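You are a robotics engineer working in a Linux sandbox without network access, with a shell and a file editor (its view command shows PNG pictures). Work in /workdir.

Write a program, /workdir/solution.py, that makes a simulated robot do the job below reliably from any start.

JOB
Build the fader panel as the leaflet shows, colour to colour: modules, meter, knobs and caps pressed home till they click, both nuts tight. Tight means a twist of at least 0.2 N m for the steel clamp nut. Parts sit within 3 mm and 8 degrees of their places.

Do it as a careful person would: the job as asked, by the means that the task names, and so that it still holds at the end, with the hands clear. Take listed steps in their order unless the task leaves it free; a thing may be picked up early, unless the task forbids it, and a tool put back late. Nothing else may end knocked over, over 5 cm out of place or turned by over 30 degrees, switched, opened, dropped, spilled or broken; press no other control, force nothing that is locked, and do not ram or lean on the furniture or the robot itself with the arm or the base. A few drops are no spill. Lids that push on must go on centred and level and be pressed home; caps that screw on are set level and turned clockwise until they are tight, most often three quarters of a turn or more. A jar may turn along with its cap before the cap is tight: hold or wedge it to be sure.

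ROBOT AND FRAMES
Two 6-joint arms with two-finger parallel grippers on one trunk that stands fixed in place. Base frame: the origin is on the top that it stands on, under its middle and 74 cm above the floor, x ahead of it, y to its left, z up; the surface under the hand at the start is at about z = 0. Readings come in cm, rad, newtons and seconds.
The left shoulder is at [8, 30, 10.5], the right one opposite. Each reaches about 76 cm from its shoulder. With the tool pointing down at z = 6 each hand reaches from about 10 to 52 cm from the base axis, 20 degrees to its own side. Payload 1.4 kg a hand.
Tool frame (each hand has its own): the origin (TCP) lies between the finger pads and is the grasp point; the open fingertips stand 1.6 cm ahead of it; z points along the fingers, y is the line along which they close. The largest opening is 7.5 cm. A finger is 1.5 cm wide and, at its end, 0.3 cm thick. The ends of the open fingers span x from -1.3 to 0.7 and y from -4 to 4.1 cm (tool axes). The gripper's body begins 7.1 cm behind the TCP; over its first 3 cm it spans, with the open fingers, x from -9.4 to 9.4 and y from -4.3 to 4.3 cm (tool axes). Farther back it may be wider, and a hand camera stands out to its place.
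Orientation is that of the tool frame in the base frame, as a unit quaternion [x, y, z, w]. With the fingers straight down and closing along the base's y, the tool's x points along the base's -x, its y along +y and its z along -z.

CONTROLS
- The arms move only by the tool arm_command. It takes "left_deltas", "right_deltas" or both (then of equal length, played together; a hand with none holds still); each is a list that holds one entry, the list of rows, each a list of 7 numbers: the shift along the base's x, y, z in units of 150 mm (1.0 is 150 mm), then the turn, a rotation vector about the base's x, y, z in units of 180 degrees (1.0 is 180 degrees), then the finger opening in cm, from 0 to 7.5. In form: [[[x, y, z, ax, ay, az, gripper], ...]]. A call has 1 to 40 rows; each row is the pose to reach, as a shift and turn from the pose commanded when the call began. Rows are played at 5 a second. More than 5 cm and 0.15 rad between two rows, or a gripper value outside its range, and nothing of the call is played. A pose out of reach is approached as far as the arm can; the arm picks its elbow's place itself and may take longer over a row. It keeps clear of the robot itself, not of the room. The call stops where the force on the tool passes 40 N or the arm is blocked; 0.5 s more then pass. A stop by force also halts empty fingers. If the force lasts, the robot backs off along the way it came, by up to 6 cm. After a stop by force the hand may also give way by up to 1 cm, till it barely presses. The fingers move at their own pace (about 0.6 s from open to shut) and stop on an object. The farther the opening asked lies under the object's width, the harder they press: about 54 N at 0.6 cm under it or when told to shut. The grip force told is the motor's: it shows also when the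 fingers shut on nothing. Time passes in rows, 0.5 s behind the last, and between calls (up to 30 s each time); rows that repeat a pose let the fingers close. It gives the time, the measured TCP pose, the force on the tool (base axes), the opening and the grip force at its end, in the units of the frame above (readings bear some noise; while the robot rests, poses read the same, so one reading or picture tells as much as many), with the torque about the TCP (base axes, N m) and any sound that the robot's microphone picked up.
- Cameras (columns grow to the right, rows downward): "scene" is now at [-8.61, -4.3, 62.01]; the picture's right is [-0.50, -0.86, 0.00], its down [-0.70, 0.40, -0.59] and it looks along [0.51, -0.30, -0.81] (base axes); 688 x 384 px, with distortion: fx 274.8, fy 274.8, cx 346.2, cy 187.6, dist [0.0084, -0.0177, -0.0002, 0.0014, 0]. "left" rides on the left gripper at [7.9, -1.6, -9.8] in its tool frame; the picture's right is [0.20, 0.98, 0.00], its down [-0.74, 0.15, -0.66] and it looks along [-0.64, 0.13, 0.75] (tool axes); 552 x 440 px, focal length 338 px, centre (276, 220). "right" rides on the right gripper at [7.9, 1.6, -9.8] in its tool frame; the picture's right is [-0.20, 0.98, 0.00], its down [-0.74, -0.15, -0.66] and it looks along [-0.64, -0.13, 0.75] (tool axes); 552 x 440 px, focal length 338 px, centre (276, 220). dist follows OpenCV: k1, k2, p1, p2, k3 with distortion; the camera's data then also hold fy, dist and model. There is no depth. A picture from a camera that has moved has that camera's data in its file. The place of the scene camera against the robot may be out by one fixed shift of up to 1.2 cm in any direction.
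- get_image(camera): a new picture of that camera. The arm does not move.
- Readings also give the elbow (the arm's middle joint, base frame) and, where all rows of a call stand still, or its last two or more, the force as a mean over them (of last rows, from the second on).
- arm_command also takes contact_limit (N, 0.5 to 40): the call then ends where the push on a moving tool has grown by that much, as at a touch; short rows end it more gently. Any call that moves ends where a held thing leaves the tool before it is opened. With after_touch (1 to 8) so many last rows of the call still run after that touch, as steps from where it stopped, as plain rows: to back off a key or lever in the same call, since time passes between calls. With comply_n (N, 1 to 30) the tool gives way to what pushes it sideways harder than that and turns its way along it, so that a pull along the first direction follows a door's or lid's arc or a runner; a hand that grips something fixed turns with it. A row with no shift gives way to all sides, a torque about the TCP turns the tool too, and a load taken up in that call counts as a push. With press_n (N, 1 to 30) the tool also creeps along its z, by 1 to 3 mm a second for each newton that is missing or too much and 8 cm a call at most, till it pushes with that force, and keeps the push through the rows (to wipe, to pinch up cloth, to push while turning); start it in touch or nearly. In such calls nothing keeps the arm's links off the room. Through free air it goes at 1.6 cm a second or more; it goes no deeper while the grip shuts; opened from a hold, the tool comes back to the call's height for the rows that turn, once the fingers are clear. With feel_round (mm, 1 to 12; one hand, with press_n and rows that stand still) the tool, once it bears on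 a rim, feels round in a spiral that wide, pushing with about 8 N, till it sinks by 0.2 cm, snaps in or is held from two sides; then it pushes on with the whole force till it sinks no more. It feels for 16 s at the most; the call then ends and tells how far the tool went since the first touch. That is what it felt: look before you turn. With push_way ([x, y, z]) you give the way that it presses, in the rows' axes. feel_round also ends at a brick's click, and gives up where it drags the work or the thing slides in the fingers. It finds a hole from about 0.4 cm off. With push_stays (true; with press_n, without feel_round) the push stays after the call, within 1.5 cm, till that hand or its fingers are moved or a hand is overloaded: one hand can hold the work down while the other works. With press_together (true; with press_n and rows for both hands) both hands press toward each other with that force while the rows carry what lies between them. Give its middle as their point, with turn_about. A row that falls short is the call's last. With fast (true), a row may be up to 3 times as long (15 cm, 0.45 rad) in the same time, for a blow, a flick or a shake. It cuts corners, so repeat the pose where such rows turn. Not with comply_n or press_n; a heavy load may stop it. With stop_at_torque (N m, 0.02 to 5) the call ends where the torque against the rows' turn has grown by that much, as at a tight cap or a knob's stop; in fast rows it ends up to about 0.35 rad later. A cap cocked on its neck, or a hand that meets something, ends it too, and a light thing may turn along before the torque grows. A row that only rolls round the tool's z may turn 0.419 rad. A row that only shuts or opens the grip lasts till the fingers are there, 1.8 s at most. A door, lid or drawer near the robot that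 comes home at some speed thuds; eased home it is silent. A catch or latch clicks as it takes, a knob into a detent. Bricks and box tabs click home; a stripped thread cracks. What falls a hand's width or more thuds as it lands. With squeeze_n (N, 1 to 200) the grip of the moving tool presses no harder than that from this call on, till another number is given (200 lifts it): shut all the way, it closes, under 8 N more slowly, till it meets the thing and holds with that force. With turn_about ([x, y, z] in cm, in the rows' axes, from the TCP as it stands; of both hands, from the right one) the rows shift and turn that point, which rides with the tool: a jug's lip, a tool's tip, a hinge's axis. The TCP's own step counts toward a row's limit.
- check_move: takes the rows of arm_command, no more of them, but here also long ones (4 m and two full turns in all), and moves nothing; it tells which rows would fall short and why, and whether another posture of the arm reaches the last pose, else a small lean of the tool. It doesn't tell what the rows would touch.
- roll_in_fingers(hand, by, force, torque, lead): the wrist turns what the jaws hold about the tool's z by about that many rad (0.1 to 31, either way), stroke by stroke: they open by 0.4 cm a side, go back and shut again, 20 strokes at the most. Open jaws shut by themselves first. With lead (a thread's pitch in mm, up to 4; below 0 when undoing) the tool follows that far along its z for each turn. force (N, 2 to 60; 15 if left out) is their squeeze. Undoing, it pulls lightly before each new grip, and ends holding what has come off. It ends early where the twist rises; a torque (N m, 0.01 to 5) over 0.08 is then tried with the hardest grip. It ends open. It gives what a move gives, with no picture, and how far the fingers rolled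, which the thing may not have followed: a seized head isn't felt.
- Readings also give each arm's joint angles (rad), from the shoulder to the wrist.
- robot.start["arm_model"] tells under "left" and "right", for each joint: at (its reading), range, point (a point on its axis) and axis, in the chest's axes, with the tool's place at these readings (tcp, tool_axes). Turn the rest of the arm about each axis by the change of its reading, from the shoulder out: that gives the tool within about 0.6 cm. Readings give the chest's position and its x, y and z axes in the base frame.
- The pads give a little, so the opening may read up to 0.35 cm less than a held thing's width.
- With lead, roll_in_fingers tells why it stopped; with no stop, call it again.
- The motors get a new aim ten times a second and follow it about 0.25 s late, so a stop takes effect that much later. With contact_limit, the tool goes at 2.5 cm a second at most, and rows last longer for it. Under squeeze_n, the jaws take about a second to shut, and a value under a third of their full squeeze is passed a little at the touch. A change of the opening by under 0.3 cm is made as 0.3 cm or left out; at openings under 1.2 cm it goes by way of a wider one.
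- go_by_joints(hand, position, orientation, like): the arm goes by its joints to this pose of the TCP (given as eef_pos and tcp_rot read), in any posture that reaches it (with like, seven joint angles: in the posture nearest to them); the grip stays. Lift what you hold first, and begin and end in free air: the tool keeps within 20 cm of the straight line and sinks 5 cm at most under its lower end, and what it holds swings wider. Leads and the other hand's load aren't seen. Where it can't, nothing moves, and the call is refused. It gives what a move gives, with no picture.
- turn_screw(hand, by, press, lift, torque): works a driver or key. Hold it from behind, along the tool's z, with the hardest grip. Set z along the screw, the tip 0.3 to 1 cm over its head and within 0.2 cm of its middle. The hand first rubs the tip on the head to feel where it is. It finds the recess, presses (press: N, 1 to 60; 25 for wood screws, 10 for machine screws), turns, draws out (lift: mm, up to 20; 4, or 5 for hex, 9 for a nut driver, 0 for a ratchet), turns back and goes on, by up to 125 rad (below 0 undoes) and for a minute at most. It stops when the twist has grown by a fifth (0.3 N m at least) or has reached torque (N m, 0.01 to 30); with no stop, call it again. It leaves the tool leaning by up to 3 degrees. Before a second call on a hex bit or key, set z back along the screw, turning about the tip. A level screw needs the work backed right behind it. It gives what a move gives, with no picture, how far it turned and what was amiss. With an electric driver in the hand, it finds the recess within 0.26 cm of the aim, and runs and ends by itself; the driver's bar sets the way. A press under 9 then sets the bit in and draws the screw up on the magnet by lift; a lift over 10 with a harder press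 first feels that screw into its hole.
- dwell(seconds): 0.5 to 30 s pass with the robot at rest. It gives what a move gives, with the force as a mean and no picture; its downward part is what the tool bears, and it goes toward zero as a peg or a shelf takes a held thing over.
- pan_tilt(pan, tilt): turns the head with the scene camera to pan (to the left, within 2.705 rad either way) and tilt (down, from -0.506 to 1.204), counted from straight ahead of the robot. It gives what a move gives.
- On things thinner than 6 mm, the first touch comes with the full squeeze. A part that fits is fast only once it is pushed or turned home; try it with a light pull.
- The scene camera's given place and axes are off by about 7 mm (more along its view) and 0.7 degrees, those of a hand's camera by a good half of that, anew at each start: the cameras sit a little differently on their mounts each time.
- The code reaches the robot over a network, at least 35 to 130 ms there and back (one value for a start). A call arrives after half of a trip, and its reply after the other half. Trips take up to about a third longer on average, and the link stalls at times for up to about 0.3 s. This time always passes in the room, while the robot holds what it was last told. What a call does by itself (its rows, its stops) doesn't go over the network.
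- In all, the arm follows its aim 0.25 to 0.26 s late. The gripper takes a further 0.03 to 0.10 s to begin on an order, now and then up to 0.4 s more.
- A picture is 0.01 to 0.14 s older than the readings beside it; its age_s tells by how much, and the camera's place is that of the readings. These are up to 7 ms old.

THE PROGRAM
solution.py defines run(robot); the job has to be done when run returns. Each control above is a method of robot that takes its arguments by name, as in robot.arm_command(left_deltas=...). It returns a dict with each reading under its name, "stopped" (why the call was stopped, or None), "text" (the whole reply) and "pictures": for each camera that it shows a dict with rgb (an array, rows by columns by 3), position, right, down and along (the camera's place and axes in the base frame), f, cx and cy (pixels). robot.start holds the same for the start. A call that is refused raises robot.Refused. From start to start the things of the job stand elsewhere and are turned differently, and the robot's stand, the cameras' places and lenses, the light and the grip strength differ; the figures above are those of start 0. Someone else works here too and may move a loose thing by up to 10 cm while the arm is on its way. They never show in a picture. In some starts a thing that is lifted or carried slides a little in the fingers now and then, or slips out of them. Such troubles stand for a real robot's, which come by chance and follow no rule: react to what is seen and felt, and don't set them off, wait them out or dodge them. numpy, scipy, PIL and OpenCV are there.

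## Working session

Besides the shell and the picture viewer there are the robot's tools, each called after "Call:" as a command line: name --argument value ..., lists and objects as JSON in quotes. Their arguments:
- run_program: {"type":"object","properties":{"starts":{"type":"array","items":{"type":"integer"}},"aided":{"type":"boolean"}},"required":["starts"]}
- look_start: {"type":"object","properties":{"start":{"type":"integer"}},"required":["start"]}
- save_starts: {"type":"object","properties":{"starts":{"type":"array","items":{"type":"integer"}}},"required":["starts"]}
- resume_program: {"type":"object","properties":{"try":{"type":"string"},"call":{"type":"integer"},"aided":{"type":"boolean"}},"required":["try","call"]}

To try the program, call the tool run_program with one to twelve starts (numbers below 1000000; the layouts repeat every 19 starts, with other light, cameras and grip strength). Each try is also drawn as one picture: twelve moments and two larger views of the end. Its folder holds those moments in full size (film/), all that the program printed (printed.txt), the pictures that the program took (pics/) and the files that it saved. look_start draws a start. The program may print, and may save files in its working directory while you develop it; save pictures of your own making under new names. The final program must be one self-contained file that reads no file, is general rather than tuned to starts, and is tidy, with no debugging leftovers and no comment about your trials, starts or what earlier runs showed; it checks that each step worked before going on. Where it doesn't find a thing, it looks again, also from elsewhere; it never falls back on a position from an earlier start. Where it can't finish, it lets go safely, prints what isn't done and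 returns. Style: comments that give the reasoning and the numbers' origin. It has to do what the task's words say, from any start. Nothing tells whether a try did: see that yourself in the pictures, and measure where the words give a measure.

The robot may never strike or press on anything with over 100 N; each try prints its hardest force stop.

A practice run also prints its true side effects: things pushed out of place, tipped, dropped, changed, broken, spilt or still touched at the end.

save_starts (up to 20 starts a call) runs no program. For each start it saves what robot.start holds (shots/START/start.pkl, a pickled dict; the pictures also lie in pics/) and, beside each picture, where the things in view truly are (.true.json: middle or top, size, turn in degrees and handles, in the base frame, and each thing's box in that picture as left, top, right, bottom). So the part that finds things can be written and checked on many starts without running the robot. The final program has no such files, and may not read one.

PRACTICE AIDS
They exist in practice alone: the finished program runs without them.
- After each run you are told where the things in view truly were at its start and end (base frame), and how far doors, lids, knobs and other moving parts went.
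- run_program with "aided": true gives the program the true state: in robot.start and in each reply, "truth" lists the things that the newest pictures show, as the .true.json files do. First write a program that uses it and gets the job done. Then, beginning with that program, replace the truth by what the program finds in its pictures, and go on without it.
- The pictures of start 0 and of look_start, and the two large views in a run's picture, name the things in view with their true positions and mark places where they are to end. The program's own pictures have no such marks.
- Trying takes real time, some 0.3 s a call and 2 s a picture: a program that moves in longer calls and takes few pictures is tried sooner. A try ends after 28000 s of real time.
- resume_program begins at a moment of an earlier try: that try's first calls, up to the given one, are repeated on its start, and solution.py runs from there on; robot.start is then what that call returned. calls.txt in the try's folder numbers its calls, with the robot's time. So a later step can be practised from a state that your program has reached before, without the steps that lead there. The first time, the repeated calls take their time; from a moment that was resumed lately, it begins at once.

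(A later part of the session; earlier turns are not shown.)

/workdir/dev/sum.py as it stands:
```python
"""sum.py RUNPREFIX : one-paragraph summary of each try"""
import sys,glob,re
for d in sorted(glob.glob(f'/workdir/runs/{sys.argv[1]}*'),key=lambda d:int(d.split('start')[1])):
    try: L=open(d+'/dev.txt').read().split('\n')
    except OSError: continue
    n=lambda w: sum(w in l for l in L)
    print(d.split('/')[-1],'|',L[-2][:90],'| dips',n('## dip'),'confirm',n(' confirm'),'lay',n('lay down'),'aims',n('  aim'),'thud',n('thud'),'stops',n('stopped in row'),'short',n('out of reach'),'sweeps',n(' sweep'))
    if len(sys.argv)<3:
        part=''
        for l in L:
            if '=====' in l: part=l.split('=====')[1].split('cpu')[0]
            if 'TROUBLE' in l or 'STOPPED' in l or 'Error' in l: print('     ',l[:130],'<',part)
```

Call:
run_program --starts '[20,22,23,24,25,26,28,29]'

```text
start 20: the program ran to its end; ended at 1455 s after 1203 calls; force stops 0; side effects: none; picture: runs/034_start20/film.png
truly, at the start (base frame, cm): module clamp bar middle [46.5, -13.5, 2.3], turned -90.0 degrees; red channel module middle [29.5, -36.5, 3.1], turned -90.0 degrees; red gain knob middle [14.6, -52.6, 0.9], turned -47.0 degrees; red fader cap middle [4.3, 7.9, 0.7], turned 131.0 degrees; red square keycap middle [32.3, 17.3, 1.6], turned -120.0 degrees; yellow channel module middle [29.5, -44.5, 3.1], turned -90.0 degrees; yellow gain knob middle [36.3, 24.6, 0.9], turned -164.0 degrees; yellow fader cap middle [49.9, -54.3, 1.7], turned -27.0 degrees; yellow square keycap middle [45.6, -52.8, 1.6], turned 146.0 degrees; blue channel module middle [29.5, 11.5, 3.1], turned -90.0 degrees; blue gain knob middle [16.4, -24.7, 0.9], turned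 40.0 degrees; blue fader cap middle [49.1, -39.3, 1.7], turned 171.0 degrees; blue square keycap middle [41.0, 14.3, 1.6], turned -149.0 degrees; green channel module middle [29.5, 3.5, 3.1], turned -90.0 degrees; green gain knob middle [44.1, 8.7, 1.9], turned 101.0 degrees; green fader cap middle [42.3, -42.1, 1.7], turned -12.0 degrees
truly, at the end (base frame, cm): module clamp bar middle [38.4, -13.5, 5.2], turned 90.0 degrees; red channel module middle [30.0, -7.2, 4.1], turned -90.0 degrees; red gain knob middle [35.3, -7.2, 5.8], turned 59.0 degrees; red fader cap middle [27.4, -7.2, 5.6], turned 90.0 degrees; red square keycap middle [23.3, -7.2, 5.5], turned -90.0 degrees; yellow channel module middle [30.0, -11.4, 4.1], turned -90.0 degrees; yellow gain knob middle [35.3, -11.4, 5.8], turned 45.0 degrees; yellow fader cap middle [27.4, -11.4, 5.6], turned 89.0 degrees; yellow square keycap middle [23.3, -11.4, 5.5], turned 1.0 degrees; blue channel module middle [30.0, -15.6, 4.1], turned -90.0 degrees; blue gain knob middle [35.3, -15.6, 5.8], turned 40.0 degrees; blue fader cap middle [27.4, -15.6, 5.6], turned 91.0 degrees; blue square keycap middle [23.3, -15.6, 5.5], turned 1.0 degrees; green channel module middle [30.0, -19.8, 4.1], turned -90.0 degrees; green gain knob middle [35.3, -19.8, 5.8], turned 116.0 degrees; green fader cap middle [27.4, -19.8, 5.6], turned -89.0 degrees
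UNDONE []

start 22: the program ran to its end; ended at 1496 s after 1255 calls; force stops 0; side effects: none; picture: runs/034_start22/film.png
truly, at the start (base frame, cm): module clamp bar middle [46.5, -23.5, 2.3], turned -90.0 degrees; red channel module middle [29.5, -46.5, 3.1], turned -90.0 degrees; red gain knob middle [14.7, -44.4, 0.9], turned -25.0 degrees; red fader cap middle [5.9, 8.0, 0.7], turned 61.0 degrees; red square keycap middle [48.5, -0.2, 1.6], turned -8.0 degrees; yellow channel module middle [29.5, -54.5, 3.1], turned -90.0 degrees; yellow gain knob middle [34.2, 13.2, 1.9], turned -13.0 degrees; yellow fader cap middle [48.2, -46.2, 1.7], turned -7.0 degrees; blue channel module middle [29.5, 1.5, 3.1], turned -90.0 degrees; blue gain knob middle [13.9, -56.5, 0.9], turned 151.0 degrees; blue fader cap middle [29.5, -64.8, 1.7], turned -81.0 degrees; blue square keycap middle [44.5, -1.1, 1.6], turned 35.0 degrees; green channel module middle [29.5, -6.5, 3.1], turned -90.0 degrees; green gain knob middle [48.8, 13.0, 1.9], turned 8.0 degrees; green fader cap middle [39.8, -62.6, 1.7], turned -126.0 degrees; green square keycap middle [7.8, -8.6, 0.6], turned 148.0 degrees
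truly, at the end (base frame, cm): module clamp bar middle [38.3, -23.5, 5.2], turned -90.0 degrees; red channel module middle [30.0, -17.2, 4.1], turned -90.0 degrees; red gain knob middle [35.3, -17.2, 5.8], turned -25.0 degrees; red fader cap middle [27.4, -17.2, 5.6], turned 90.0 degrees; red square keycap middle [23.3, -17.2, 5.5], turned 89.0 degrees; yellow channel module middle [30.0, -21.4, 4.1], turned -90.0 degrees; yellow gain knob middle [35.3, -21.4, 5.8], turned -12.0 degrees; yellow fader cap middle [27.4, -21.4, 5.6], turned -91.0 degrees; yellow square keycap middle [23.3, -21.4, 5.5], turned 90.0 degrees; blue channel module middle [30.0, -25.6, 4.1], turned -90.0 degrees; blue gain knob middle [35.3, -25.6, 5.8], turned 153.0 degrees; blue fader cap middle [27.4, -25.6, 5.6], turned -89.0 degrees; blue square keycap middle [23.3, -25.6, 5.5], turned -179.0 degrees; green channel module middle [30.0, -29.8, 4.1], turned -90.0 degrees; green gain knob middle [35.3, -29.8, 5.8], turned -54.0 degrees; green fader cap middle [27.4, -29.8, 5.6], turned -90.0 degrees
UNDONE []

start 23: the program ran to its end; ended at 1449 s after 1180 calls; force stops 0; side effects: none; picture: runs/034_start23/film.png
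truly, at the start (base frame, cm): module clamp bar middle [46.5, -8.5, 2.3], turned -90.0 degrees; red channel module middle [30.5, -29.4, 3.1], turned 93.0 degrees; red gain knob middle [13.9, -23.8, 0.9], turned 28.0 degrees; red fader cap middle [13.0, 16.6, 0.7], turned 77.0 degrees; red square keycap middle [51.4, 15.1, 1.0], turned -77.0 degrees; yellow channel module middle [29.5, -39.5, 3.1], turned -90.0 degrees; yellow gain knob middle [47.9, 19.9, 1.9], turned -8.0 degrees; yellow fader cap middle [41.5, -35.2, 1.7], turned -80.0 degrees; yellow square keycap middle [48.0, -37.7, 1.6], turned 107.0 degrees; blue channel module middle [29.5, 16.5, 3.1], turned -90.0 degrees; blue fader cap middle [46.5, -42.0, 1.7], turned 86.0 degrees; blue square keycap middle [30.1, 38.5, 0.6], turned 12.0 degrees; green channel module middle [29.5, 8.5, 3.1], turned -90.0 degrees; green gain knob middle [50.2, 25.8, 1.9], turned 106.0 degrees; green fader cap middle [41.9, -48.8, 1.7], turned -43.0 degrees; green square keycap middle [16.8, 7.3, 1.0], turned 4.0 degrees
truly, at the end (base frame, cm): module clamp bar middle [38.3, -8.4, 5.2], turned 90.0 degrees; red channel module middle [30.0, -2.2, 4.1], turned -90.0 degrees; red gain knob middle [13.9, -23.8, 0.9], turned 28.0 degrees; red fader cap middle [13.0, 16.6, 0.7], turned 77.0 degrees; red square keycap middle [51.4, 15.1, 1.0], turned -77.0 degrees; yellow channel module middle [30.0, -6.4, 4.1], turned -90.0 degrees; yellow gain knob middle [35.3, -6.4, 5.8], turned 6.0 degrees; yellow fader cap middle [41.5, -35.2, 1.7], turned -80.0 degrees; yellow square keycap middle [48.0, -37.7, 1.6], turned 107.0 degrees; blue channel module middle [30.0, -10.6, 4.1], turned -90.0 degrees; blue gain knob middle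 [12.8, -33.9, 0.9], turned 175.0 degrees; blue fader cap middle [46.5, -42.0, 1.7], turned 86.0 degrees; blue square keycap middle [30.1, 38.5, 0.6], turned 12.0 degrees; green channel module middle [30.0, -14.8, 4.1], turned -90.0 degrees; green gain knob middle [50.2, 25.8, 1.9], turned 106.0 degrees; green fader cap middle [41.9, -48.8, 1.7], turned -44.0 degrees
STOPPED the leaflet's next step can't be begun
UNDONE ['red knob', 'blue knob', 'green knob', 'red fader cap', 'yellow fader cap', 'blue fader cap', 'green fader cap', 'red keycap', 'yellow keycap', 'blue keycap', 'green keycap']

start 24: the program ran to its end; ended at 1707 s after 1296 calls; force stops 0; side effects: none; picture: runs/034_start24/film.png
truly, at the start (base frame, cm): module clamp bar middle [46.5, -3.5, 2.3], turned -90.0 degrees; red channel module middle [29.5, -26.5, 3.1], turned -90.0 degrees; red gain knob middle [14.9, -23.2, 0.9], turned 130.0 degrees; red fader cap middle [13.0, 10.6, 0.7], turned -169.0 degrees; red square keycap middle [43.5, 39.8, 0.6], turned -150.0 degrees; yellow channel module middle [34.4, -39.7, 3.1], turned -22.0 degrees; yellow gain knob middle [40.6, 15.5, 1.9], turned -87.0 degrees; yellow fader cap middle [42.9, -13.5, 1.7], turned -160.0 degrees; yellow square keycap middle [42.2, -47.7, 1.0], turned -111.0 degrees; blue channel module middle [29.5, 21.5, 3.1], turned -90.0 degrees; blue gain knob middle [14.4, -19.4, 0.9], turned -130.0 degrees; blue fader cap middle [46.9, -30.8, 1.7], turned 34.0 degrees; blue square keycap middle [40.6, 21.8, 1.6], turned -75.0 degrees; green channel module middle [29.5, 13.5, 3.1], turned -90.0 degrees; green gain knob middle [41.6, 35.2, 0.9], turned -103.0 degrees; green fader cap middle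 [52.4, -45.6, 0.7], turned -151.0 degrees
truly, at the end (base frame, cm): module clamp bar middle [38.4, -3.5, 5.2], turned -90.0 degrees; red channel module middle [30.0, 2.8, 4.1], turned -90.0 degrees; red gain knob middle [35.3, 2.8, 5.8], turned -50.0 degrees; red fader cap middle [27.4, 2.8, 5.6], turned -90.0 degrees; red square keycap middle [23.3, 2.8, 5.5], turned 179.0 degrees; yellow channel module middle [30.0, -1.4, 4.1], turned -90.0 degrees; yellow gain knob middle [35.3, -1.4, 5.8], turned -86.0 degrees; yellow fader cap middle [27.4, -1.4, 5.6], turned -91.0 degrees; yellow square keycap middle [23.3, -1.4, 5.5], turned 179.0 degrees; blue channel module middle [30.0, -5.6, 4.1], turned -90.0 degrees; blue gain knob middle [35.3, -5.6, 5.8], turned -130.0 degrees; blue fader cap middle [27.4, -5.6, 5.6], turned 91.0 degrees; blue square keycap middle [23.3, -5.6, 5.5], turned -90.0 degrees; green channel module middle [30.0, -9.8, 4.1], turned -90.0 degrees; green gain knob middle [35.3, -9.8, 5.8], turned -103.0 degrees; green fader cap middle [27.4, -9.8, 5.6], turned -89.0 degrees
STOPPED the leaflet's next step can't be begun
UNDONE ['green keycap']

start 25: the program ran to its end; ended at 1615 s after 1322 calls; force stops 0; side effects: none; picture: runs/034_start25/film.png
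truly, at the start (base frame, cm): module clamp bar middle [46.5, -13.5, 2.3], turned -90.0 degrees; red channel module middle [29.5, -36.5, 3.1], turned -90.0 degrees; red fader cap middle [11.4, 4.1, 0.7], turned -107.0 degrees; red square keycap middle [43.5, 3.5, 1.6], turned -90.0 degrees; yellow channel module middle [29.5, -44.5, 3.1], turned -90.0 degrees; yellow gain knob middle [49.2, 22.3, 1.9], turned -147.0 degrees; yellow fader cap middle [42.5, -39.1, 1.7], turned -45.0 degrees; blue channel module middle [29.5, 11.5, 3.1], turned -90.0 degrees; blue gain knob middle [16.8, -50.7, 0.8], turned 92.0 degrees; blue square keycap middle [30.7, 27.5, 0.6], turned 167.0 degrees; green channel module middle [29.5, 3.5, 3.1], turned -90.0 degrees; green gain knob middle [36.9, 24.5, 0.9], turned 93.0 degrees; green fader cap middle [46.1, -52.5, 1.7], turned 33.0 degrees; green square keycap middle [11.4, 16.3, 0.6], turned 30.0 degrees; needle meter middle [45.7, -30.5, 2.8], turned -90.0 degrees; steel clamp nut middle [37.5, 33.8, 0.7], turned 110.0 degrees
truly, at the end (base frame, cm): module clamp bar middle [38.4, -13.5, 5.2], turned 90.0 degrees; red channel module middle [30.0, -7.2, 4.1], turned -90.0 degrees; red gain knob middle [35.3, -7.2, 5.8], turned -91.0 degrees; red fader cap middle [27.4, -7.2, 5.6], turned -90.0 degrees; red square keycap middle [23.3, -7.2, 5.5], turned -178.0 degrees; yellow channel module middle [30.0, -11.4, 4.1], turned -90.0 degrees; yellow gain knob middle [35.3, -11.4, 5.8], turned 153.0 degrees; yellow fader cap middle [27.4, -11.4, 5.6], turned -90.0 degrees; yellow square keycap middle [23.3, -11.4, 5.5], turned -90.0 degrees; blue channel module middle [30.0, -15.6, 4.1], turned -90.0 degrees; blue gain knob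 middle [35.3, -15.6, 5.8], turned -157.0 degrees; blue fader cap middle [27.4, -15.6, 5.6], turned -91.0 degrees; blue square keycap middle [23.3, -15.6, 5.5], turned 2.0 degrees; green channel module middle [30.0, -19.8, 4.1], turned -90.0 degrees; green gain knob middle [35.3, -19.8, 5.8], turned -157.0 degrees; green fader cap middle [27.4, -19.8, 5.6], turned 91.0 degrees
UNDONE []

start 26: the program ran to its end; ended at 1098 s after 812 calls; force stops 0; side effects: none; picture: runs/034_start26/film.png
truly, at the start (base frame, cm): module clamp bar middle [46.5, -13.5, 2.3], turned -90.0 degrees; red channel module middle [29.5, -36.5, 3.1], turned -90.0 degrees; red gain knob middle [26.7, -49.4, 1.9], turned -58.0 degrees; red fader cap middle [13.7, 6.2, 0.7], turned 135.0 degrees; red square keycap middle [32.8, 31.5, 0.6], turned 17.0 degrees; yellow channel module middle [29.5, -44.5, 3.1], turned -90.0 degrees; yellow gain knob middle [50.3, 7.1, 1.9], turned 75.0 degrees; yellow fader cap middle [36.2, -52.8, 1.7], turned -39.0 degrees; yellow square keycap middle [46.7, -51.1, 1.6], turned -25.0 degrees; blue channel module middle [29.5, 11.5, 3.1], turned -90.0 degrees; blue gain knob middle [16.9, -33.8, 0.8], turned -91.0 degrees; blue fader cap middle [51.5, -48.8, 1.2], turned 114.0 degrees; blue square keycap middle [45.8, 24.5, 1.0], turned 80.0 degrees; green channel module middle [29.5, 3.5, 3.1], turned -90.0 degrees; green gain knob middle [45.4, 27.6, 0.9], turned -10.0 degrees; green fader cap middle [45.7, -56.4, 1.7], turned -135.0 degrees
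truly, at the end (base frame, cm): module clamp bar middle [38.3, -13.4, 5.2], turned -90.0 degrees; red channel module middle [30.0, -7.2, 4.1], turned -90.0 degrees; red gain knob middle [35.3, -7.2, 5.8], turned -59.0 degrees; red fader cap middle [13.7, 6.2, 0.7], turned 135.0 degrees; red square keycap middle [32.8, 31.5, 0.6], turned 17.0 degrees; yellow channel module middle [30.0, -11.4, 4.1], turned -90.0 degrees; yellow gain knob middle [35.3, -11.4, 5.8], turned 89.0 degrees; yellow fader cap middle [36.2, -52.8, 1.7], turned -39.0 degrees; yellow square keycap middle [46.7, -51.1, 1.6], turned -25.0 degrees; blue channel module middle [30.0, -15.6, 4.1], turned -90.0 degrees; blue gain knob middle [16.9, -33.8, 0.8], turned -91.0 degrees; blue fader cap middle [51.6, -48.9, 1.2], turned 113.0 degrees; blue square keycap middle [45.8, 24.5, 1.0], turned 80.0 degrees; green channel module middle [30.0, -19.8, 4.1], turned -90.0 degrees; green gain knob middle [45.4, 27.6, 0.9], turned -10.0 degrees; green fader cap middle [45.7, -56.4, 1.7], turned -135.0 degrees
STOPPED the leaflet's next step can't be begun
UNDONE ['blue knob', 'green knob', 'red fader cap', 'yellow fader cap', 'blue fader cap', 'green fader cap', 'red keycap', 'yellow keycap', 'blue keycap', 'green keycap']

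start 28: the program ran to its end; ended at 1458 s after 1154 calls; force stops 0; side effects: none; picture: runs/034_start28/film.png
truly, at the start (base frame, cm): module clamp bar middle [46.5, -13.5, 2.3], turned -90.0 degrees; red channel module middle [29.5, -36.5, 3.1], turned -90.0 degrees; red gain knob middle [20.6, -49.5, 1.9], turned 82.0 degrees; red fader cap middle [11.7, 8.0, 0.7], turned 168.0 degrees; red square keycap middle [41.5, 24.8, 1.0], turned -103.0 degrees; yellow channel module middle [29.5, -44.5, 3.1], turned -90.0 degrees; yellow gain knob middle [40.7, 13.0, 1.9], turned -96.0 degrees; yellow fader cap middle [43.9, -43.0, 1.7], turned 82.0 degrees; yellow square keycap middle [49.8, -54.5, 1.6], turned -76.0 degrees; blue channel module middle [29.5, 11.5, 3.1], turned -90.0 degrees; blue gain knob middle [22.3, -56.0, 1.9], turned -52.0 degrees; blue fader cap middle [49.9, -24.9, 1.7], turned 24.0 degrees; blue square keycap middle [49.1, 29.5, 0.6], turned 33.0 degrees; green channel module middle [29.5, 3.5, 3.1], turned -90.0 degrees; green gain knob middle [50.1, 7.6, 1.9], turned 168.0 degrees; green square keycap middle [17.8, 6.5, 1.2], turned 126.0 degrees
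truly, at the end (base frame, cm): module clamp bar middle [38.4, -13.5, 5.2], turned 90.0 degrees; red channel module middle [30.0, -7.2, 4.1], turned -90.0 degrees; red gain knob middle [35.3, -7.2, 5.8], turned 126.0 degrees; red fader cap middle [27.4, -7.2, 5.6], turned 90.0 degrees; red square keycap middle [23.3, -7.2, 5.5], turned 91.0 degrees; yellow channel module middle [30.0, -11.4, 4.1], turned -90.0 degrees; yellow gain knob middle [35.3, -11.4, 5.8], turned 55.0 degrees; yellow fader cap middle [27.4, -11.4, 5.6], turned 90.0 degrees; yellow square keycap middle [23.3, -11.4, 5.5], turned 0.0 degrees; blue channel module middle [30.0, -15.6, 4.1], turned -90.0 degrees; blue gain knob middle [35.3, -15.6, 5.8], turned -52.0 degrees; blue fader cap middle [27.4, -15.6, 5.6], turned 90.0 degrees; blue square keycap middle [23.3, -15.6, 5.5], turned -91.0 degrees; green channel module middle [30.0, -19.8, 4.1], turned -90.0 degrees; green gain knob middle [35.3, -19.8, 5.8], turned 15.0 degrees; green fader cap middle [27.4, -19.8, 5.6], turned -90.0 degrees
UNDONE []

start 29: the program ran to its end; ended at 1673 s after 1293 calls; force stops 1, the hardest at 40 N; side effects: none; picture: runs/034_start29/film.png
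truly, at the start (base frame, cm): module clamp bar middle [41.5, -8.5, 2.3], turned -90.0 degrees; red channel module middle [24.5, -31.5, 3.1], turned -90.0 degrees; red gain knob middle [12.2, -47.8, 0.8], turned -89.0 degrees; red fader cap middle [-0.5, 15.4, 0.7], turned 64.0 degrees; red square keycap middle [31.4, 21.0, 1.6], turned -71.0 degrees; yellow channel module middle [24.5, -39.5, 3.1], turned -90.0 degrees; yellow gain knob middle [35.5, 34.1, 0.9], turned 21.0 degrees; yellow fader cap middle [36.3, -34.4, 1.7], turned 139.0 degrees; yellow square keycap middle [47.0, -49.2, 1.0], turned -113.0 degrees; blue channel module middle [24.5, 16.5, 3.1], turned -90.0 degrees; blue gain knob middle [11.7, -17.7, 0.9], turned 96.0 degrees; blue fader cap middle [44.2, -33.3, 1.7], turned 80.0 degrees; blue square keycap middle [29.8, 35.0, 0.6], turned 61.0 degrees; green channel module middle [24.5, 8.5, 3.1], turned -90.0 degrees; green gain knob middle [41.1, 14.5, 1.9], turned 158.0 degrees; green fader cap middle [39.8, -48.2, 1.7], turned 57.0 degrees
truly, at the end (base frame, cm): module clamp bar middle [33.3, -8.6, 5.2], turned -90.0 degrees; red channel module middle [25.0, -2.2, 4.1], turned -90.0 degrees; red gain knob middle [30.3, -2.2, 5.8], turned -109.0 degrees; red fader cap middle [22.4, -2.2, 5.6], turned -91.0 degrees; red square keycap middle [18.3, -2.2, 5.5], turned -92.0 degrees; yellow channel module middle [25.0, -6.4, 4.1], turned -90.0 degrees; yellow gain knob middle [30.3, -6.4, 5.8], turned 20.0 degrees; yellow fader cap middle [22.4, -6.4, 5.6], turned 90.0 degrees; yellow square keycap middle [18.3, -6.4, 5.5], turned -179.0 degrees; blue channel module middle [25.0, -10.6, 4.1], turned -90.0 degrees; blue gain knob middle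 [30.3, -10.6, 5.8], turned 98.0 degrees; blue fader cap middle [22.4, -10.6, 5.6], turned 90.0 degrees; blue square keycap middle [18.3, -10.6, 5.5], turned -179.0 degrees; green channel module middle [25.0, -14.8, 4.1], turned -90.0 degrees; green gain knob middle [30.3, -14.8, 5.8], turned -52.0 degrees; green fader cap middle [22.4, -14.8, 5.6], turned 88.0 degrees
UNDONE []
```

```bash
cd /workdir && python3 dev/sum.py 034
```

```text
034_start20 | 1203 1455s UNDONE [] cpu 67 | dips 22 confirm 20 lay 0 aims 67 thud 0 stops 2 short 3 sweeps 0
      582 781s TROUBLE the fingers aren't on the nut <  screw 
      597 798s TROUBLE the left arm was stopped: stopped in row 1 (left hand): the held thing left the tool; the commanded pose is now t <  screw 
034_start22 | 1255 1496s UNDONE [] cpu 80 | dips 31 confirm 20 lay 3 aims 80 thud 0 stops 0 short 0 sweeps 0
      336 389s TROUBLE the meter has shifted in the fingers <  None meter 
034_start23 | 1180 1413s UNDONE ['red knob', 'blue knob', 'green knob', 'red fader cap', 'yellow fader c | dips 11 confirm 9 lay 0 aims 29 thud 0 stops 3 short 9 sweeps 25
      580 894s TROUBLE the nut is nowhere to be seen <  None nut 
      838 1215s TROUBLE the fingers didn't get the red knob as planned <  red knob 
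      946 1287s TROUBLE no free way for the right arm <  red knob 
      968 1287s TROUBLE no free way for the right arm <  red knob 
      990 1287s TROUBLE no free way for the right arm <  red knob 
      1012 1287s TROUBLE no free way for the right arm <  red knob 
      1083 1377s TROUBLE the fingers didn't get the blue knob as planned <  blue knob 
      1096 1396s TROUBLE the right arm was stopped: stopped in row 27 (right hand): the arm was blocked (arm near the robot's body); the <  blue knob 
      1115 1413s TROUBLE the fingers didn't get the blue knob as planned <  blue knob 
      1115 1413s TROUBLE the blue knob is nowhere to be seen <  blue knob 
      1115 1413s TROUBLE the blue knob is nowhere to be seen <  blue knob 
      1115 1413s TROUBLE no free way for the right arm <  green knob 
      1115 1413s TROUBLE no free way for the right arm <  green knob 
      1115 1413s TROUBLE no free way for the right arm <  green knob 
      1115 1413s TROUBLE no free way for the right arm <  green knob 
      1115 1413s TROUBLE no free way for the right arm <  green knob 
      1128 1413s TROUBLE no free way for the right arm <  red knob 
      1141 1413s TROUBLE no free way for the right arm <  red knob 
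      1154 1413s TROUBLE no free way for the right arm <  red knob 
      1167 1413s TROUBLE no free way for the right arm <  red knob 
      1180 1413s TROUBLE no free way for the right arm <  red knob 
      1180 1413s TROUBLE the blue knob is nowhere to be seen <  blue knob 
      1180 1413s TROUBLE the blue knob is nowhere to be seen <  blue knob 
      1180 1413s TROUBLE the blue knob is nowhere to be seen <  blue knob 
      1180 1413s TROUBLE the blue knob is nowhere to be seen <  blue knob 
      1180 1413s TROUBLE the blue knob is nowhere to be seen <  blue knob 
      1180 1413s TROUBLE no free way for the right arm <  green knob 
      1180 1413s TROUBLE no free way for the right arm <  green knob 
      1180 1413s TROUBLE no free way for the right arm <  green knob 
      1180 1413s TROUBLE no free way for the right arm <  green knob 
      1180 1413s TROUBLE no free way for the right arm <  green knob 
      1180 1413s STOPPED the leaflet's next step can't be begun Traceback (most recent call last): <  green knob 
034_start24 | 1296 1707s UNDONE ['green keycap'] cpu 103 | dips 21 confirm 19 lay 6 aims 54 thud 0 stops 1 short 0 sweeps 0
      320 440s TROUBLE the fingers didn't get the nut as planned <  None nut 
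      1097 1448s TROUBLE the green fader cap has left the fingers <  green fader cap 
      1296 1707s TROUBLE no free way for the right arm <  green keycap 
      1296 1707s TROUBLE no free way for the right arm <  green keycap 
      1296 1707s TROUBLE no free way for the right arm <  green keycap 
      1296 1707s TROUBLE no free way for the right arm <  green keycap 
      1296 1707s TROUBLE no free way for the right arm <  green keycap 
      1296 1707s TROUBLE no free way for the right arm <  green keycap 
      1296 1707s TROUBLE no free way for the right arm <  green keycap 
      1296 1707s TROUBLE no free way for the right arm <  green keycap 
      1296 1707s TROUBLE no free way for the right arm <  green keycap 
      1296 1707s TROUBLE no free way for the right arm <  green keycap 
      1296 1707s STOPPED the leaflet's next step can't be begun Traceback (most recent call last): <  green keycap 
034_start25 | 1322 1615s UNDONE [] cpu 79 | dips 24 confirm 20 lay 3 aims 58 thud 0 stops 0 short 15 sweeps 1
034_start26 | 812 1097s UNDONE ['blue knob', 'green knob', 'red fader cap', 'yellow fader cap', 'blue fa | dips 14 confirm 10 lay 0 aims 32 thud 0 stops 0 short 0 sweeps 0
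      812 1097s TROUBLE no free way for the right arm <  blue knob 
      812 1097s TROUBLE no free way for the right arm <  blue knob 
      812 1097s TROUBLE no free way for the right arm <  blue knob 
      812 1097s TROUBLE no free way for the right arm <  blue knob 
      812 1097s TROUBLE no free way for the right arm <  blue knob 
      812 1097s TROUBLE no free way for the right arm <  green knob 
      812 1097s TROUBLE no free way for the right arm <  green knob 
      812 1097s TROUBLE no free way for the right arm <  green knob 
      812 1097s TROUBLE no free way for the right arm <  green knob 
      812 1097s TROUBLE no free way for the right arm <  green knob 
      812 1097s TROUBLE no free way for the right arm <  blue knob 
      812 1097s TROUBLE no free way for the right arm <  blue knob 
      812 1097s TROUBLE no free way for the right arm <  blue knob 
      812 1097s TROUBLE no free way for the right arm <  blue knob 
      812 1097s TROUBLE no free way for the right arm <  blue knob 
      812 1097s TROUBLE no free way for the right arm <  green knob 
      812 1097s TROUBLE no free way for the right arm <  green knob 
      812 1097s TROUBLE no free way for the right arm <  green knob 
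      812 1097s TROUBLE no free way for the right arm <  green knob 
      812 1097s TROUBLE no free way for the right arm <  green knob 
      812 1097s STOPPED the leaflet's next step can't be begun Traceback (most recent call last): <  green knob 
034_start28 | 1154 1458s UNDONE [] cpu 79 | dips 23 confirm 20 lay 2 aims 57 thud 0 stops 0 short 5 sweeps 0
034_start29 | 1293 1673s UNDONE [] cpu 94 | dips 28 confirm 20 lay 4 aims 69 thud 0 stops 2 short 1 sweeps 0
      1079 1331s TROUBLE the fingers didn't get the yellow keycap as planned <  yellow keycap 
      1102 1375s TROUBLE the fingers didn't get the yellow keycap as planned <  yellow keycap 
      1116 1410s TROUBLE the right arm was stopped: stopped in row 4 (right hand): the force on the tool passed its limit at 40 N (the r <  yellow keycap 
```

```bash
cd /workdir && cat src/g_grasp.py
```

```text
from f_find import *

# ---------------------------------------------------------------------------
# Which arm takes a part, how, and where it goes next.
# Costs are in rough units of risk: 1 is a noticeably worse grip or posture.
# ---------------------------------------------------------------------------

PITCHES = np.arange(-36, 37, 6) * DEG  # beyond this the gripper's body comes down on the table
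RELEASE = 0.9  # how much wider than a part the fingers open to let go of it


class Move:
    """An arm takes a thing from the tool pose pick, coming along down with the fingers that far open."""

    def __init__(self, arm, pick, down, width, opening, cost):
        self.arm, self.pick, self.down, self.width, self.opening, self.cost = arm, pick, down, width, opening, cost
        self.direct = True


def strain(arm, poses, rise):
    """The cost of coming near the joints' ends at these poses or that far above them; infinite beyond reach."""
    leeway = np.minimum(*(arm.chain.leeway(arm.model.rough_readings(T)) for T in (poses, shifted(poses, rise * EZ))))
    return np.where(leeway > 0.045, 6 * np.maximum(0.2 - leeway, 0), np.inf)


def cheapest(costs, most):
    """The indices of the lowest finite costs, in their order."""
    order = np.argsort(costs, axis=None)[:most]
    return zip(*np.unravel_index(order[np.isfinite(costs.flat[order])], costs.shape))


def fallen(thing, T, level):
    """A part as it comes to lie when it is let go at T: on the face that is lowest."""
    kind, up = thing.kind, T[2, :3]
    R = T[:3, :3] @ rotation(unit(np.cross(np.eye(3)[np.argmax(np.abs(up))] * np.sign(up), up))
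                             * np.arccos(min(1.0, np.abs(up).max())))
    T = pose(apply(T, kind.middle) - R @ kind.middle, R)
    return Thing(kind, thing.colour, shifted(T, (level - apply(T, kind.corners)[:, 2].min()) * EZ))


class Picks:
    """The tool poses from which the fingers can take a thing as it lies."""

    def __init__(self, thing, obstacles, failed=()):
        self.thing, self.obstacles = thing, obstacles
        self.failed = [move for move in failed if np.linalg.norm(move.pick[:3, 3] - thing.middle) < 3]
        self.fitting, self.possible, self.questions = {}, {}, 0
        self.own = None if thing.kind.small else Obstacles(thing.solids)
        kind, T = thing.kind, thing.pose
        corners = apply(T, kind.corners)
        pitch, aside, short = (v.ravel() for v in np.meshgrid(PITCHES, (0, 0.35, -0.35), (0, 0.3, 0.7)))
        poses, downs, widths, costs = [], [], [], []
        for point, axis, width in kind.grips:
            middle, closing = apply(T, point), T[:3, :3] @ axis
            if abs(closing[2]) > (0.1 if kind.turns == 24 and axis[2] == 0 else 0.6):
                continue
            for y in (closing, -closing):
                down = unit(y * y[2] - EZ)
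                z = np.outer(np.cos(pitch), down) + np.outer(np.sin(pitch), np.cross(y, down))
                R = np.stack([np.cross(y, z), np.broadcast_to(y, z.shape), z], axis=-1)
                # The fingertips' lower corner stays 0.25 cm above the thing's underside.
                depth = min(kind.bite, ((corners - middle) @ down).max() - 0.25) - short
                bite = (depth - np.maximum(*((x - aside) * -np.sin(pitch) for x in (0.73, -0.54)))) / np.cos(pitch)
                held_at = np.c_[aside, 0 * aside, TIP - bite]
                poses.append(pose(middle - (R @ held_at[..., None])[..., 0], R)[bite > -0.3])
                cost = (2 * np.abs(aside) + 2 * short + 3 * np.maximum(0.3 - bite, 0) + 3 * abs(y[2])
                        + 0.3 * (axis is not kind.grips[0][1] and kind.turns < 4) + 0.3 * abs(point[1]))
                costs.append(cost[bite > -0.3])
                downs += [down] * len(costs[-1])
                widths += [width] * len(costs[-1])
        self.poses, self.costs = np.concatenate(poses or [np.zeros((0, 4, 4))]), np.concatenate(costs or [[]])
        self.downs, self.widths = downs, widths
        self.grabs = inverse(T) @ self.poses  # the tool in the thing's frame

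    def turn_to(self, T):
        """0 for the poses that are turned like T, up to 2 for those that are turned right round."""
        return np.abs(3 - np.einsum("nij,ij->n", self.poses[:, :3, :3], T[:3, :3])) / 2

    def cost_for(self, arm):
        room = guard_room(self.poses, 3.0)
        cost = self.costs + strain(arm, self.poses, 2.0) + np.where(room > -2, 0.6 * np.maximum(2.5 - room, 0), np.inf)
        # A plan should stay the same when it is made anew on the way, but not when it has failed.
        return cost + 0.25 * np.sqrt(self.turn_to(arm.tool)) + sum(
            1.2 * np.exp(-self.turn_to(move.pick) / 0.08) for move in self.failed if move.arm is arm)

    def fit(self, i):
        """(opening, added cost) with which the fingers get round the thing, or None."""
        if i not in self.fitting:
            T, self.fitting[i] = self.poses[i], None
            for spare, margin, cost in ((1.6, 0.4, 0), (1.1, 0.2, 0.4), (0.7, 0.05, 1.2)):
                opening = min(OPEN, self.widths[i] + spare)
                if self.obstacles.admit(T, opening, margin) and (not self.own or self.own.admit(T, opening, 0)):
                    self.fitting[i] = opening, cost
                    break
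        return self.fitting[i]

    def move(self, arm, i, cost):
        fit, q = self.fit(i), arm.reaches(self.poses[i], 0.03)
        if (arm, i) not in self.possible:
            self.possible[arm, i] = (fit and q is not None and self.obstacles.room(arm, q, fit[0]) > 0
                                     and self.allowed(arm, q, fit[0]))
        if self.possible[arm, i]:
            return Move(arm, self.poses[i], self.downs[i], self.widths[i], fit[0], cost + fit[1])
        return None

    def allowed(self, arm, q, opening):
        """Near the robot's body, only the robot can tell. The command leads the tool by some millimetres."""
        if guard_room(arm.chain.forward(q), opening) > 3:
            return True
        self.questions += 1
        above = raised(arm, q, 3)
        return self.questions < 80 and arm.may_go([above, q, q + np.sign(q - above) * arm.DRAG], opening)


class Planner:
    def __init__(self, bench, arms):
        self.bench, self.arms, self.failed = bench, arms, []

    def obstacles(self, but=None):
        return Obstacles(self.bench.room + self.bench.blocks + self.bench.solids(but))

    @staticmethod
    def home_costs(arm, kind, grabs, home):
        """For each grab (the tool in the part's frame) and each of the part's like turns: tool pose and cost."""
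        places = home @ kind.spins @ grabs[:, None]
        lean = np.arccos(np.clip(-grabs[:, 2, 2], -1, 1))
        cost = np.where(lean < 27 * DEG, (lean / (14 * DEG)) ** 2, np.inf)
        cost = np.repeat(cost[:, None], kind.turns, axis=1)
        some = np.isfinite(cost[:, 0])
        cost[some] += strain(arm, places[some], kind.brim - kind.seat + 0.6)
        return places, cost

    def way_home(self, arm, home):
        """The pose at home in which the held thing is best put in, or None."""
        thing = arm.load.thing
        places, costs = self.home_costs(arm, thing.kind, inverse(arm.load.hold)[None], home)
        obstacles = self.obstacles()
        for _, k in cheapest(costs, 24):
            if obstacles.admit(shifted(places[0, k], 0.15 * EZ), arm.opening + RELEASE, 0.1):
                return home @ thing.kind.spins[k]
        return None

    def direct(self, picks, home):
        """The best move that takes a thing straight home, or None."""
        kind, best = picks.thing.kind, None
        for arm in self.arms:
            first = picks.cost_for(arm)
            some = np.flatnonzero(np.isfinite(first))
            places, costs = self.home_costs(arm, kind, picks.grabs[some], home)
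            costs += first[some, None]
            for i, k in cheapest(costs, 600):
                if best and costs[i, k] >= best.cost:
                    break
                move = picks.fit(some[i]) and picks.move(arm, some[i], costs[i, k])
                if (move and (not best or move.cost < best.cost)
                        and picks.obstacles.admit(places[i, k], move.width + RELEASE, 0.15)):
                    best = move
        return best

    @staticmethod
    def set_down_costs(kind, grabs):
        """For each grab and each pitch of the tool: the cost of letting go of the part like that."""
        ups = np.array([tool_pose(np.zeros(3), 0, pitch)[2, :3] for pitch in PITCHES])
        tilt = np.arccos(np.clip(grabs[:, 2, :3] @ ups.T, -1, 1))
        # Up to 33 degrees a part falls upright; with more it is only a step on the way.
        askew = np.abs(tilt - np.pi / 2 * np.rint(tilt / (np.pi / 2)))
        return (np.where(askew < 33 * DEG, (askew / (18 * DEG)) ** 2, np.inf) + (PITCHES / (30 * DEG)) ** 2
                + 8 * np.rint(tilt / (np.pi / 2)))

    def spots(self, thing, home, obstacles):
        """Free places on board and table, and the cost of each: they should be handy for the arm nearest home."""
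        points = apply(self.bench.console, self.bench.GRID[self.bench.GRID[:, 0] > -22])
        points[:, 2] = self.bench.ground(points)
        level = np.ptp(self.bench.ground(points[:, None] + 2.5 * self.bench.AROUND), axis=1) == 0
        room = np.min([solid.clearance(points + 0.4 * EZ) for solid in obstacles.solids[2:]], axis=0)
        radius = min((np.linalg.norm((points - arm.chain.foot)[:, :2], axis=1) for arm in self.arms),
                     key=lambda r: r[np.argmin(np.linalg.norm(points - home[:3, 3], axis=1))])
        cost = (0.1 * np.maximum(np.abs(radius - 31) - 5, 0) + 0.4 * np.maximum(6 - room, 0)
                + 0.01 * np.linalg.norm(points - thing.middle, axis=1))
        free = level & (room > 3.5)
        return points[free], cost[free]

    def set_down(self, arm, thing, grab, width, home):
        """(cost, tool pose) for laying a held thing down where it can be taken better; None if there is no place."""
        kind, obstacles = thing.kind, self.obstacles(thing)
        spots, spot_costs = self.spots(thing, home, obstacles)
        pitch_costs = self.set_down_costs(kind, grab[None])[0]
        tools, costs = [], []
        for j, in cheapest(pitch_costs, 3):
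            R = turned(tool_pose(np.zeros(3), 0, PITCHES[j])[:3, :3], 18)
            middle = R @ apply(inverse(grab), kind.middle)
            middle[:, 2] = (apply(inverse(grab), kind.corners) @ R[0, 2]).min()
            tools.append(pose(spots[:, None] - middle, R))
            costs.append(pitch_costs[j] + spot_costs[:, None] + strain(arm, tools[-1], 2.0)
                         + np.where(guard_room(tools[-1], 4.0) > 3, 0, np.inf))
        if not costs:
            return None
        # A little chance keeps the candidates from being all alike.
        tools, costs = np.array(tools), np.array(costs)
        others, found, trials = Obstacles(obstacles.solids[2:]), [], 0
        for index in cheapest(costs + np.random.default_rng(0).random(costs.shape), 1500):
            T = tools[index] @ inverse(grab)
            points = apply(T, kind.points)
            if (np.ptp(self.bench.ground(points)) > 0 or others.clearance(points) < 1.2
                    or not obstacles.admit(shifted(tools[index], 0.1 * EZ), width + RELEASE, 0.5)):
                continue
            lying = fallen(thing, T, spots[index[1], 2])
            onward = self.direct(Picks(lying, obstacles), home) if lying.upright else None
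            found.append((costs[index] + (onward.cost if onward else 8 + spot_costs[index[1]]), tools[index]))
            trials += 4 if onward or not lying.upright else 1
            if trials >= 24:
                break
        return min(found, key=lambda f: f[0], default=None)

    def plan(self, thing, home):
        """The best move with a thing: straight home, or else to a place from where it gets there."""
        picks = Picks(thing, self.obstacles(thing), self.failed)
        best = self.direct(picks, home)
        for arm in self.arms:
            later = self.set_down_costs(thing.kind, picks.grabs).min(axis=1, initial=np.inf)
            first, tried = picks.cost_for(arm) + 3.5, []  # a second handling has its own risk
            for i, in cheapest(first + later, 400):
                if len(tried) == 3 or best and first[i] + later[i] >= best.cost:
                    break
                if any(np.abs(picks.poses[i, :3, :3] - R).max() < 0.08 for R in tried):
                    continue
                move = picks.fit(i) and picks.move(arm, i, first[i])
                if move:
                    tried.append(move.pick[:3, :3])
                    rest = self.set_down(arm, thing, picks.grabs[i], move.width, home)
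                    move.cost, move.direct = move.cost + (rest[0] if rest else np.inf), False
                    if rest and (not best or move.cost < best.cost):
                        best = move
        return best
```

```bash
cd /workdir && cat src/e_space.py; tail -60 runs/034_start26/dev.txt | cut -c1-220 | head -45
```

```text
from d_arm import *

# ---------------------------------------------------------------------------
# What is in the hand's way, and ways round it.
# ---------------------------------------------------------------------------

BOARD = (-11.6, 20.4, -43.2, 37.2)  # the parts board: x and y bounds in the console's frame


def post_solid(x, y, radius, z0, z1):
    angle = np.arange(8) * np.pi / 4
    return Solid([(x + 1.04 * radius * np.cos(a), y + 1.04 * radius * np.sin(a), z) for a in angle for z in (z0, z1)])


def room_solids(console, base=np.eye(4)):
    """Table, board, leaflet, walls and cloth as the scene camera shows them round the console,
    the last three with a centimetre to spare; then the robot's own mast and feet."""
    lean = 28 * np.tan(20 * DEG)
    room = [box_solid((BOARD[0], BOARD[2], -5), (BOARD[1], BOARD[3], MAT)),
            Solid([(x, y, z) for y in (-26, 20) for x, z in ((22.0, 0), (40, 0), (22.0 + lean, 28), (40, 28))]),
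            box_solid((42, -100, 0), (60, 100, 90)), box_solid((-60, 65, 0), (60, 90, 90)),
            box_solid((-12, -80, 0), (14, -49, 7))]
    robot = [post_solid(0, 0, radius, 0, top) for radius, top in ((5.5, 6), (3.8, 11), (2.8, 70))]
    for y in (30, -30):
        robot += [box_solid((2.5, y - 10.2, 0), (9.8, y + 10.2, 0.5)), post_solid(6.2, y, 3.8, 0, 13)]
    table = box_solid((-100, -150, -9), (150, 150, 0))
    return [table] + [s.moved(console) for s in room] + [s.moved(base) for s in robot]


@functools.lru_cache(maxsize=32)
def hand_points(opening):
    """Points on the hand (tool frame), and how much room to leave round each."""
    fingers = []
    for z in (TIP, 1.0, 0.5, 0.0, -0.7, -1.4, -2.5, -3.7, -5.0, -6.5):
        far = max(-7.0, -0.54 - 0.86 * (TIP - z))
        thick = np.interp(z, (-5.1, -1.4, TIP), (2.4, 0.74, 0.28))
        for share in np.linspace(0, 1, min(6, int((0.73 - far) / 0.7) + 2)):
            x, out = 0.73 + share * (far - 0.73), thick + share * (0.28 - thick)
            fingers += [(x, side * (opening / 2 + y), z) for side in (1, -1) for y in (0, out)]
    # The body's size is given for its first 3 cm; the wrist behind it is off the tool's axis.
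    body = [(x, y, -7.1) for x in np.linspace(-9.4, 9.4, 9) for y in np.linspace(-4.3, 4.3, 5)]
    body += [(x, y, -11.5) for x in np.linspace(-9.4, 9.4, 5) for y in (-4.3, 0, 4.3)]
    body += [(x, y, z) for x in (-8.4, -4.4, -0.4) for y in (-4, 0, 4) for z in (-16, -21)]
    return np.array(fingers + body), np.r_[np.zeros(len(fingers)), np.full(len(body), 0.3)]


# The robot keeps its hands off its own body, going by its readings. These capsules (ends, radius)
# and spheres on the hand agree with check_move's answers to about 1 cm.
BODY = [((0, 0, 0), (0, 0, 8.6), 4.6), ((0, 0, 0), (0, 0, 70), 2.0)] + [
    capsule for y in (30, -30) for capsule in (((6, y, 0), (6, y, 9.2), 6.9), ((6, y - 7, 3.4), (6, y + 7, 3.4), 4.5))]
BODY_FROM, BODY_TO, BODY_RADIUS = (np.array(column, float) for column in zip(*BODY))


def guard_room(T, opening):
    """How far a hand whose pose reads T (or each of many) is from where the robot's guard stops it."""
    half = opening / 2
    spheres = np.array([(9, 0, -9.7, 0), (-4.4, 0, -17.9, 2.7)] + [(x, side * y, z, radius) for side in (1, -1)
                       for x, y, z, radius in ((1.1, half - 0.5, -0.2, 0.9), (-2.7, half - 1.8, -5.8, 4.4), (-8.4, 4.8, -7.7, 0.5))])
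    offset = (spheres[:, :3] @ np.swapaxes(T[..., :3, :3], -1, -2) + T[..., None, :3, 3])[..., None, :] - BODY_FROM
    along = BODY_TO - BODY_FROM
    share = np.clip((offset * along).sum(-1) / (along * along).sum(-1), 0, 1)
    return (np.linalg.norm(offset - share[..., None] * along, axis=-1) - BODY_RADIUS - spheres[:, 3:]).min(axis=(-1, -2))


class Obstacles:
    """Solids gathered for quick tests of many points."""

    def __init__(self, solids):
        self.solids = list(solids)
        self.low = np.array([s.corners.min(axis=0) for s in self.solids])
        self.high = np.array([s.corners.max(axis=0) for s in self.solids])

    def clearance(self, points, pad=0.0, most=3.0):
        """The least distance of the points from the solids, or most if it is more than that."""
        near = ((self.low < points.max(axis=0) + most) & (self.high > points.min(axis=0) - most)).all(axis=1)
        solids = [s for s, is_near in zip(self.solids, near) if is_near]
        if not solids:
            return most
        planes = np.concatenate([s.planes for s in solids])
        first = np.cumsum([0] + [len(s.planes) for s in solids[:-1]])
        distance = np.maximum.reduceat(planes[:, :3] @ points.T + planes[:, 3:], first)
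        return min(most, float((distance - pad).min()))

    def room(self, arm, q, opening, load=np.zeros((0, 3))):
        """The clearance of hand, load (points in the tool's frame), elbow and forearm at these readings."""
        points, pad = hand_points(round(opening, 1))
        read, _, joints = arm.chain.frames(q)
        joints = apply(arm.model.base, joints[2:4])
        forearm = joints[0] + np.linspace(0, 1, 4)[:, None] * (joints[1] - joints[0])
        return min(self.clearance(apply(arm.model.tool(q), np.r_[points, load]), np.r_[pad, np.zeros(len(load))]),
                   self.clearance(forearm, 4.5, 8.0), guard_room(read, opening) + 0.6)

    def admit(self, T, opening, margin):
        """Whether the hand fits in at T, also if it is off sideways by margin."""
        points, pad = hand_points(round(opening, 1))
        points = apply(T, points) + margin * np.array([EX, EY, -EX, -EY])[:, None]
        return self.clearance(points.reshape(-1, 3), np.tile(pad, 4), 0.5) > 0.1


def arm_solids(arm):
    """An arm as boxes, for the other one to keep away from and to know what it hides."""
    joints = arm.chain.frames(arm.q)[2]
    cube = np.array(list(itertools.product((-4, 4), repeat=3)))
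    ends = [joints[1], joints[2], joints[3], apply(arm.tool, (-4.4, 0, -14))]
    links = [Solid(np.r_[a + cube, b + cube]) for a, b in zip(ends, ends[1:])]
    return links + [Solid(apply(arm.tool, hand_points(round(arm.opening, 1))[0])[::3])]


def raised(arm, q, height):
    """Readings with the TCP that much higher. The fingers lean outward as far as is needed
    to keep the wrist off its end and the elbow from stretching."""
    T = shifted(arm.model.tool(q), height * EZ)
    outward = unit((T[:3, 3] - arm.chain.foot) * (1, 1, 0))
    leans = Rotation.from_rotvec(np.outer(np.arange(0, 50, 0.5) * DEG, np.cross(outward, EZ))).as_matrix()
    poses = pose(T[:3, 3], leans @ T[:3, :3])
    _, _, elbow, wrist, _, _ = np.nan_to_num(arm.model.rough_readings(poses)).T
    good = (wrist < arm.chain.range[3, 1] - 0.05) & (elbow > min(q[2] - 0.02, 0.5))
    return arm.chain.within(arm.model.readings(poses[np.argmax(good)]), 0.04) if good.any() else q


def plan_way(arm, goal, obstacles, load=np.zeros((0, 3))):
    """Three paths of readings that lead to the goal (readings): up, across by the joints, and down.

    load holds points of a held thing in the tool's frame. None if no free way is found.
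    """

    def room(q):
        return obstacles.room(arm, q, max(arm.opening, arm.grip), load)

    def free(a, b, margin):
        n = int(np.abs(b - a) @ (45, 35, 30, 22, 22, 14) / 2.5) + 1
        order = np.argsort(np.abs(np.arange(n + 1) - n / 2))
        return all(room(a + (b - a) * k / n) >= margin for k in order)

    def steps(q, height):
        return [raised(arm, q, h) for h in range(3, height + 1, 3)]

    start, random = arm.here, np.random.default_rng(0)
    heights = sorted(itertools.product((0, 3, 6, 9, 12), repeat=2), key=sum)
    for margin in (2.0, 1.0, 0.3):
        for up, down in heights:
            rise, fall = [start] + steps(start, up), ([goal] + steps(goal, down))[::-1]
            if min(room(rise[-1]), room(fall[0])) < margin:
                continue
            if free(rise[-1], fall[0], margin):
                return rise[1:], fall[:1], fall[1:]
            for _ in range(30 if up == down >= 6 else 0):
                via = (rise[-1] + fall[0]) / 2 + random.normal(size=6) * (0.3, 0.3, 0.3, 0.2, 0.2, 0.6)
                via = arm.chain.within(via, 0.05)
                if free(rise[-1], via, margin) and free(via, fall[0], margin):
                    return rise[1:], [via, via, fall[0]], fall[1:]
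    return None


DOWN = np.diag([-1.0, 1.0, -1.0])  # the tool's axes with the fingers down and the camera looking along +x


def tool_pose(position, yaw=0.0, tilt=0.0):
    """Fingers down, the camera looking towards yaw; a tilt swings the fingertips that way."""
    return pose(position, rotation(yaw * EZ) @ rotation(-tilt * EY) @ DOWN)


def turned(R, count):
    """A rotation, turned about the vertical in count equal steps."""
    return Rotation.from_rotvec(np.outer(np.arange(count) * 2 * np.pi / count, EZ)).as_matrix() @ R
798 1080s  ## dip knob [ 0.01 -0.05 -0.86] -0.86 [ 0.04  0.36 -0.56] [-4.3  5.2  0.1] 0.15
800 1081s    look left 0.75 686 0.4 [-0.03 -0.06  0.09] [-0.19 -0.07 -0.1 ] load 0.92 [0.01 0.02 1.  ] [ 0.01 -1.45  0.  ]
800 1081s  ## home knob left [ 0.01 -0.05 -0.02] -0.02 [ 0.1   0.32 -0.56] cam [-0.01  0.01  0.05] 0.15
804 1084s    look left 0.8 817 1.4 [-0.03 -0.01 -0.07] [ 0.04  0.04 -0.05]
804 1084s  confirm yellow knob 0.93 56 [-0.03  0.02  0.06] [-0.38  0.07 -0.04]
804 1084s ===== blue knob cpu 50
807 1084s  plan blue knob [ 15.33 -34.11   0.79] 90 0.37 False ('right', False, 21.4, 12, 2.76)
812 1097s    look right free 0.77 17
812 1097s  plan blue knob [ 16.27 -34.23   0.79] 90 0.18 False None
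812 1097s TROUBLE no free way for the right arm
812 1097s  plan blue knob [ 16.27 -34.23   0.79] 90 0.18 False None
812 1097s TROUBLE no free way for the right arm
812 1097s  plan blue knob [ 16.27 -34.23   0.79] 90 0.18 False None
812 1097s TROUBLE no free way for the right arm
812 1097s  plan blue knob [ 16.27 -34.23   0.79] 90 0.18 False None
812 1097s TROUBLE no free way for the right arm
812 1097s  plan blue knob [ 16.27 -34.23   0.79] 90 0.18 False None
812 1097s TROUBLE no free way for the right arm
812 1097s ===== green knob cpu 54
812 1097s  plan green knob [45.37 27.25  0.76] 0 0.1 True ('left', False, 4.1, 0, 3.2)
812 1097s TROUBLE no free way for the right arm
812 1097s  plan green knob [45.37 27.25  0.76] 0 0.1 True ('left', False, 4.1, 0, 3.2)
812 1097s TROUBLE no free way for the right arm
812 1097s  plan green knob [45.37 27.25  0.76] 0 0.1 True ('left', False, 4.1, 0, 3.2)
812 1097s TROUBLE no free way for the right arm
812 1097s  plan green knob [45.37 27.25  0.76] 0 0.1 True ('left', False, 4.1, 0, 3.2)
812 1097s TROUBLE no free way for the right arm
812 1097s  plan green knob [45.37 27.25  0.76] 0 0.1 True ('left', False, 4.1, 0, 3.2)
812 1097s TROUBLE no free way for the right arm
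812 1097s ===== blue knob cpu 65
812 1097s  plan blue knob [ 16.27 -34.23   0.79] 90 0.18 False None
812 1097s TROUBLE no free way for the right arm
812 1097s  plan blue knob [ 16.27 -34.23   0.79] 90 0.18 False None
812 1097s TROUBLE no free way for the right arm
812 1097s  plan blue knob [ 16.27 -34.23   0.79] 90 0.18 False None
812 1097s TROUBLE no free way for the right arm
812 1097s  plan blue knob [ 16.27 -34.23   0.79] 90 0.18 False None
812 1097s TROUBLE no free way for the right arm
812 1097s  plan blue knob [ 16.27 -34.23   0.79] 90 0.18 False None
812 1097s TROUBLE no free way for the right arm
812 1097s ===== green knob cpu 68
812 1097s  plan green knob [45.37 27.25  0.76] 0 0.1 True ('left', False, 4.1, 0, 3.2)
812 1097s TROUBLE no free way for the right arm
812 1097s  plan green knob [45.37 27.25  0.76] 0 0.1 True ('left', False, 4.1, 0, 3.2)
812 1097s TROUBLE no free way for the right arm
```

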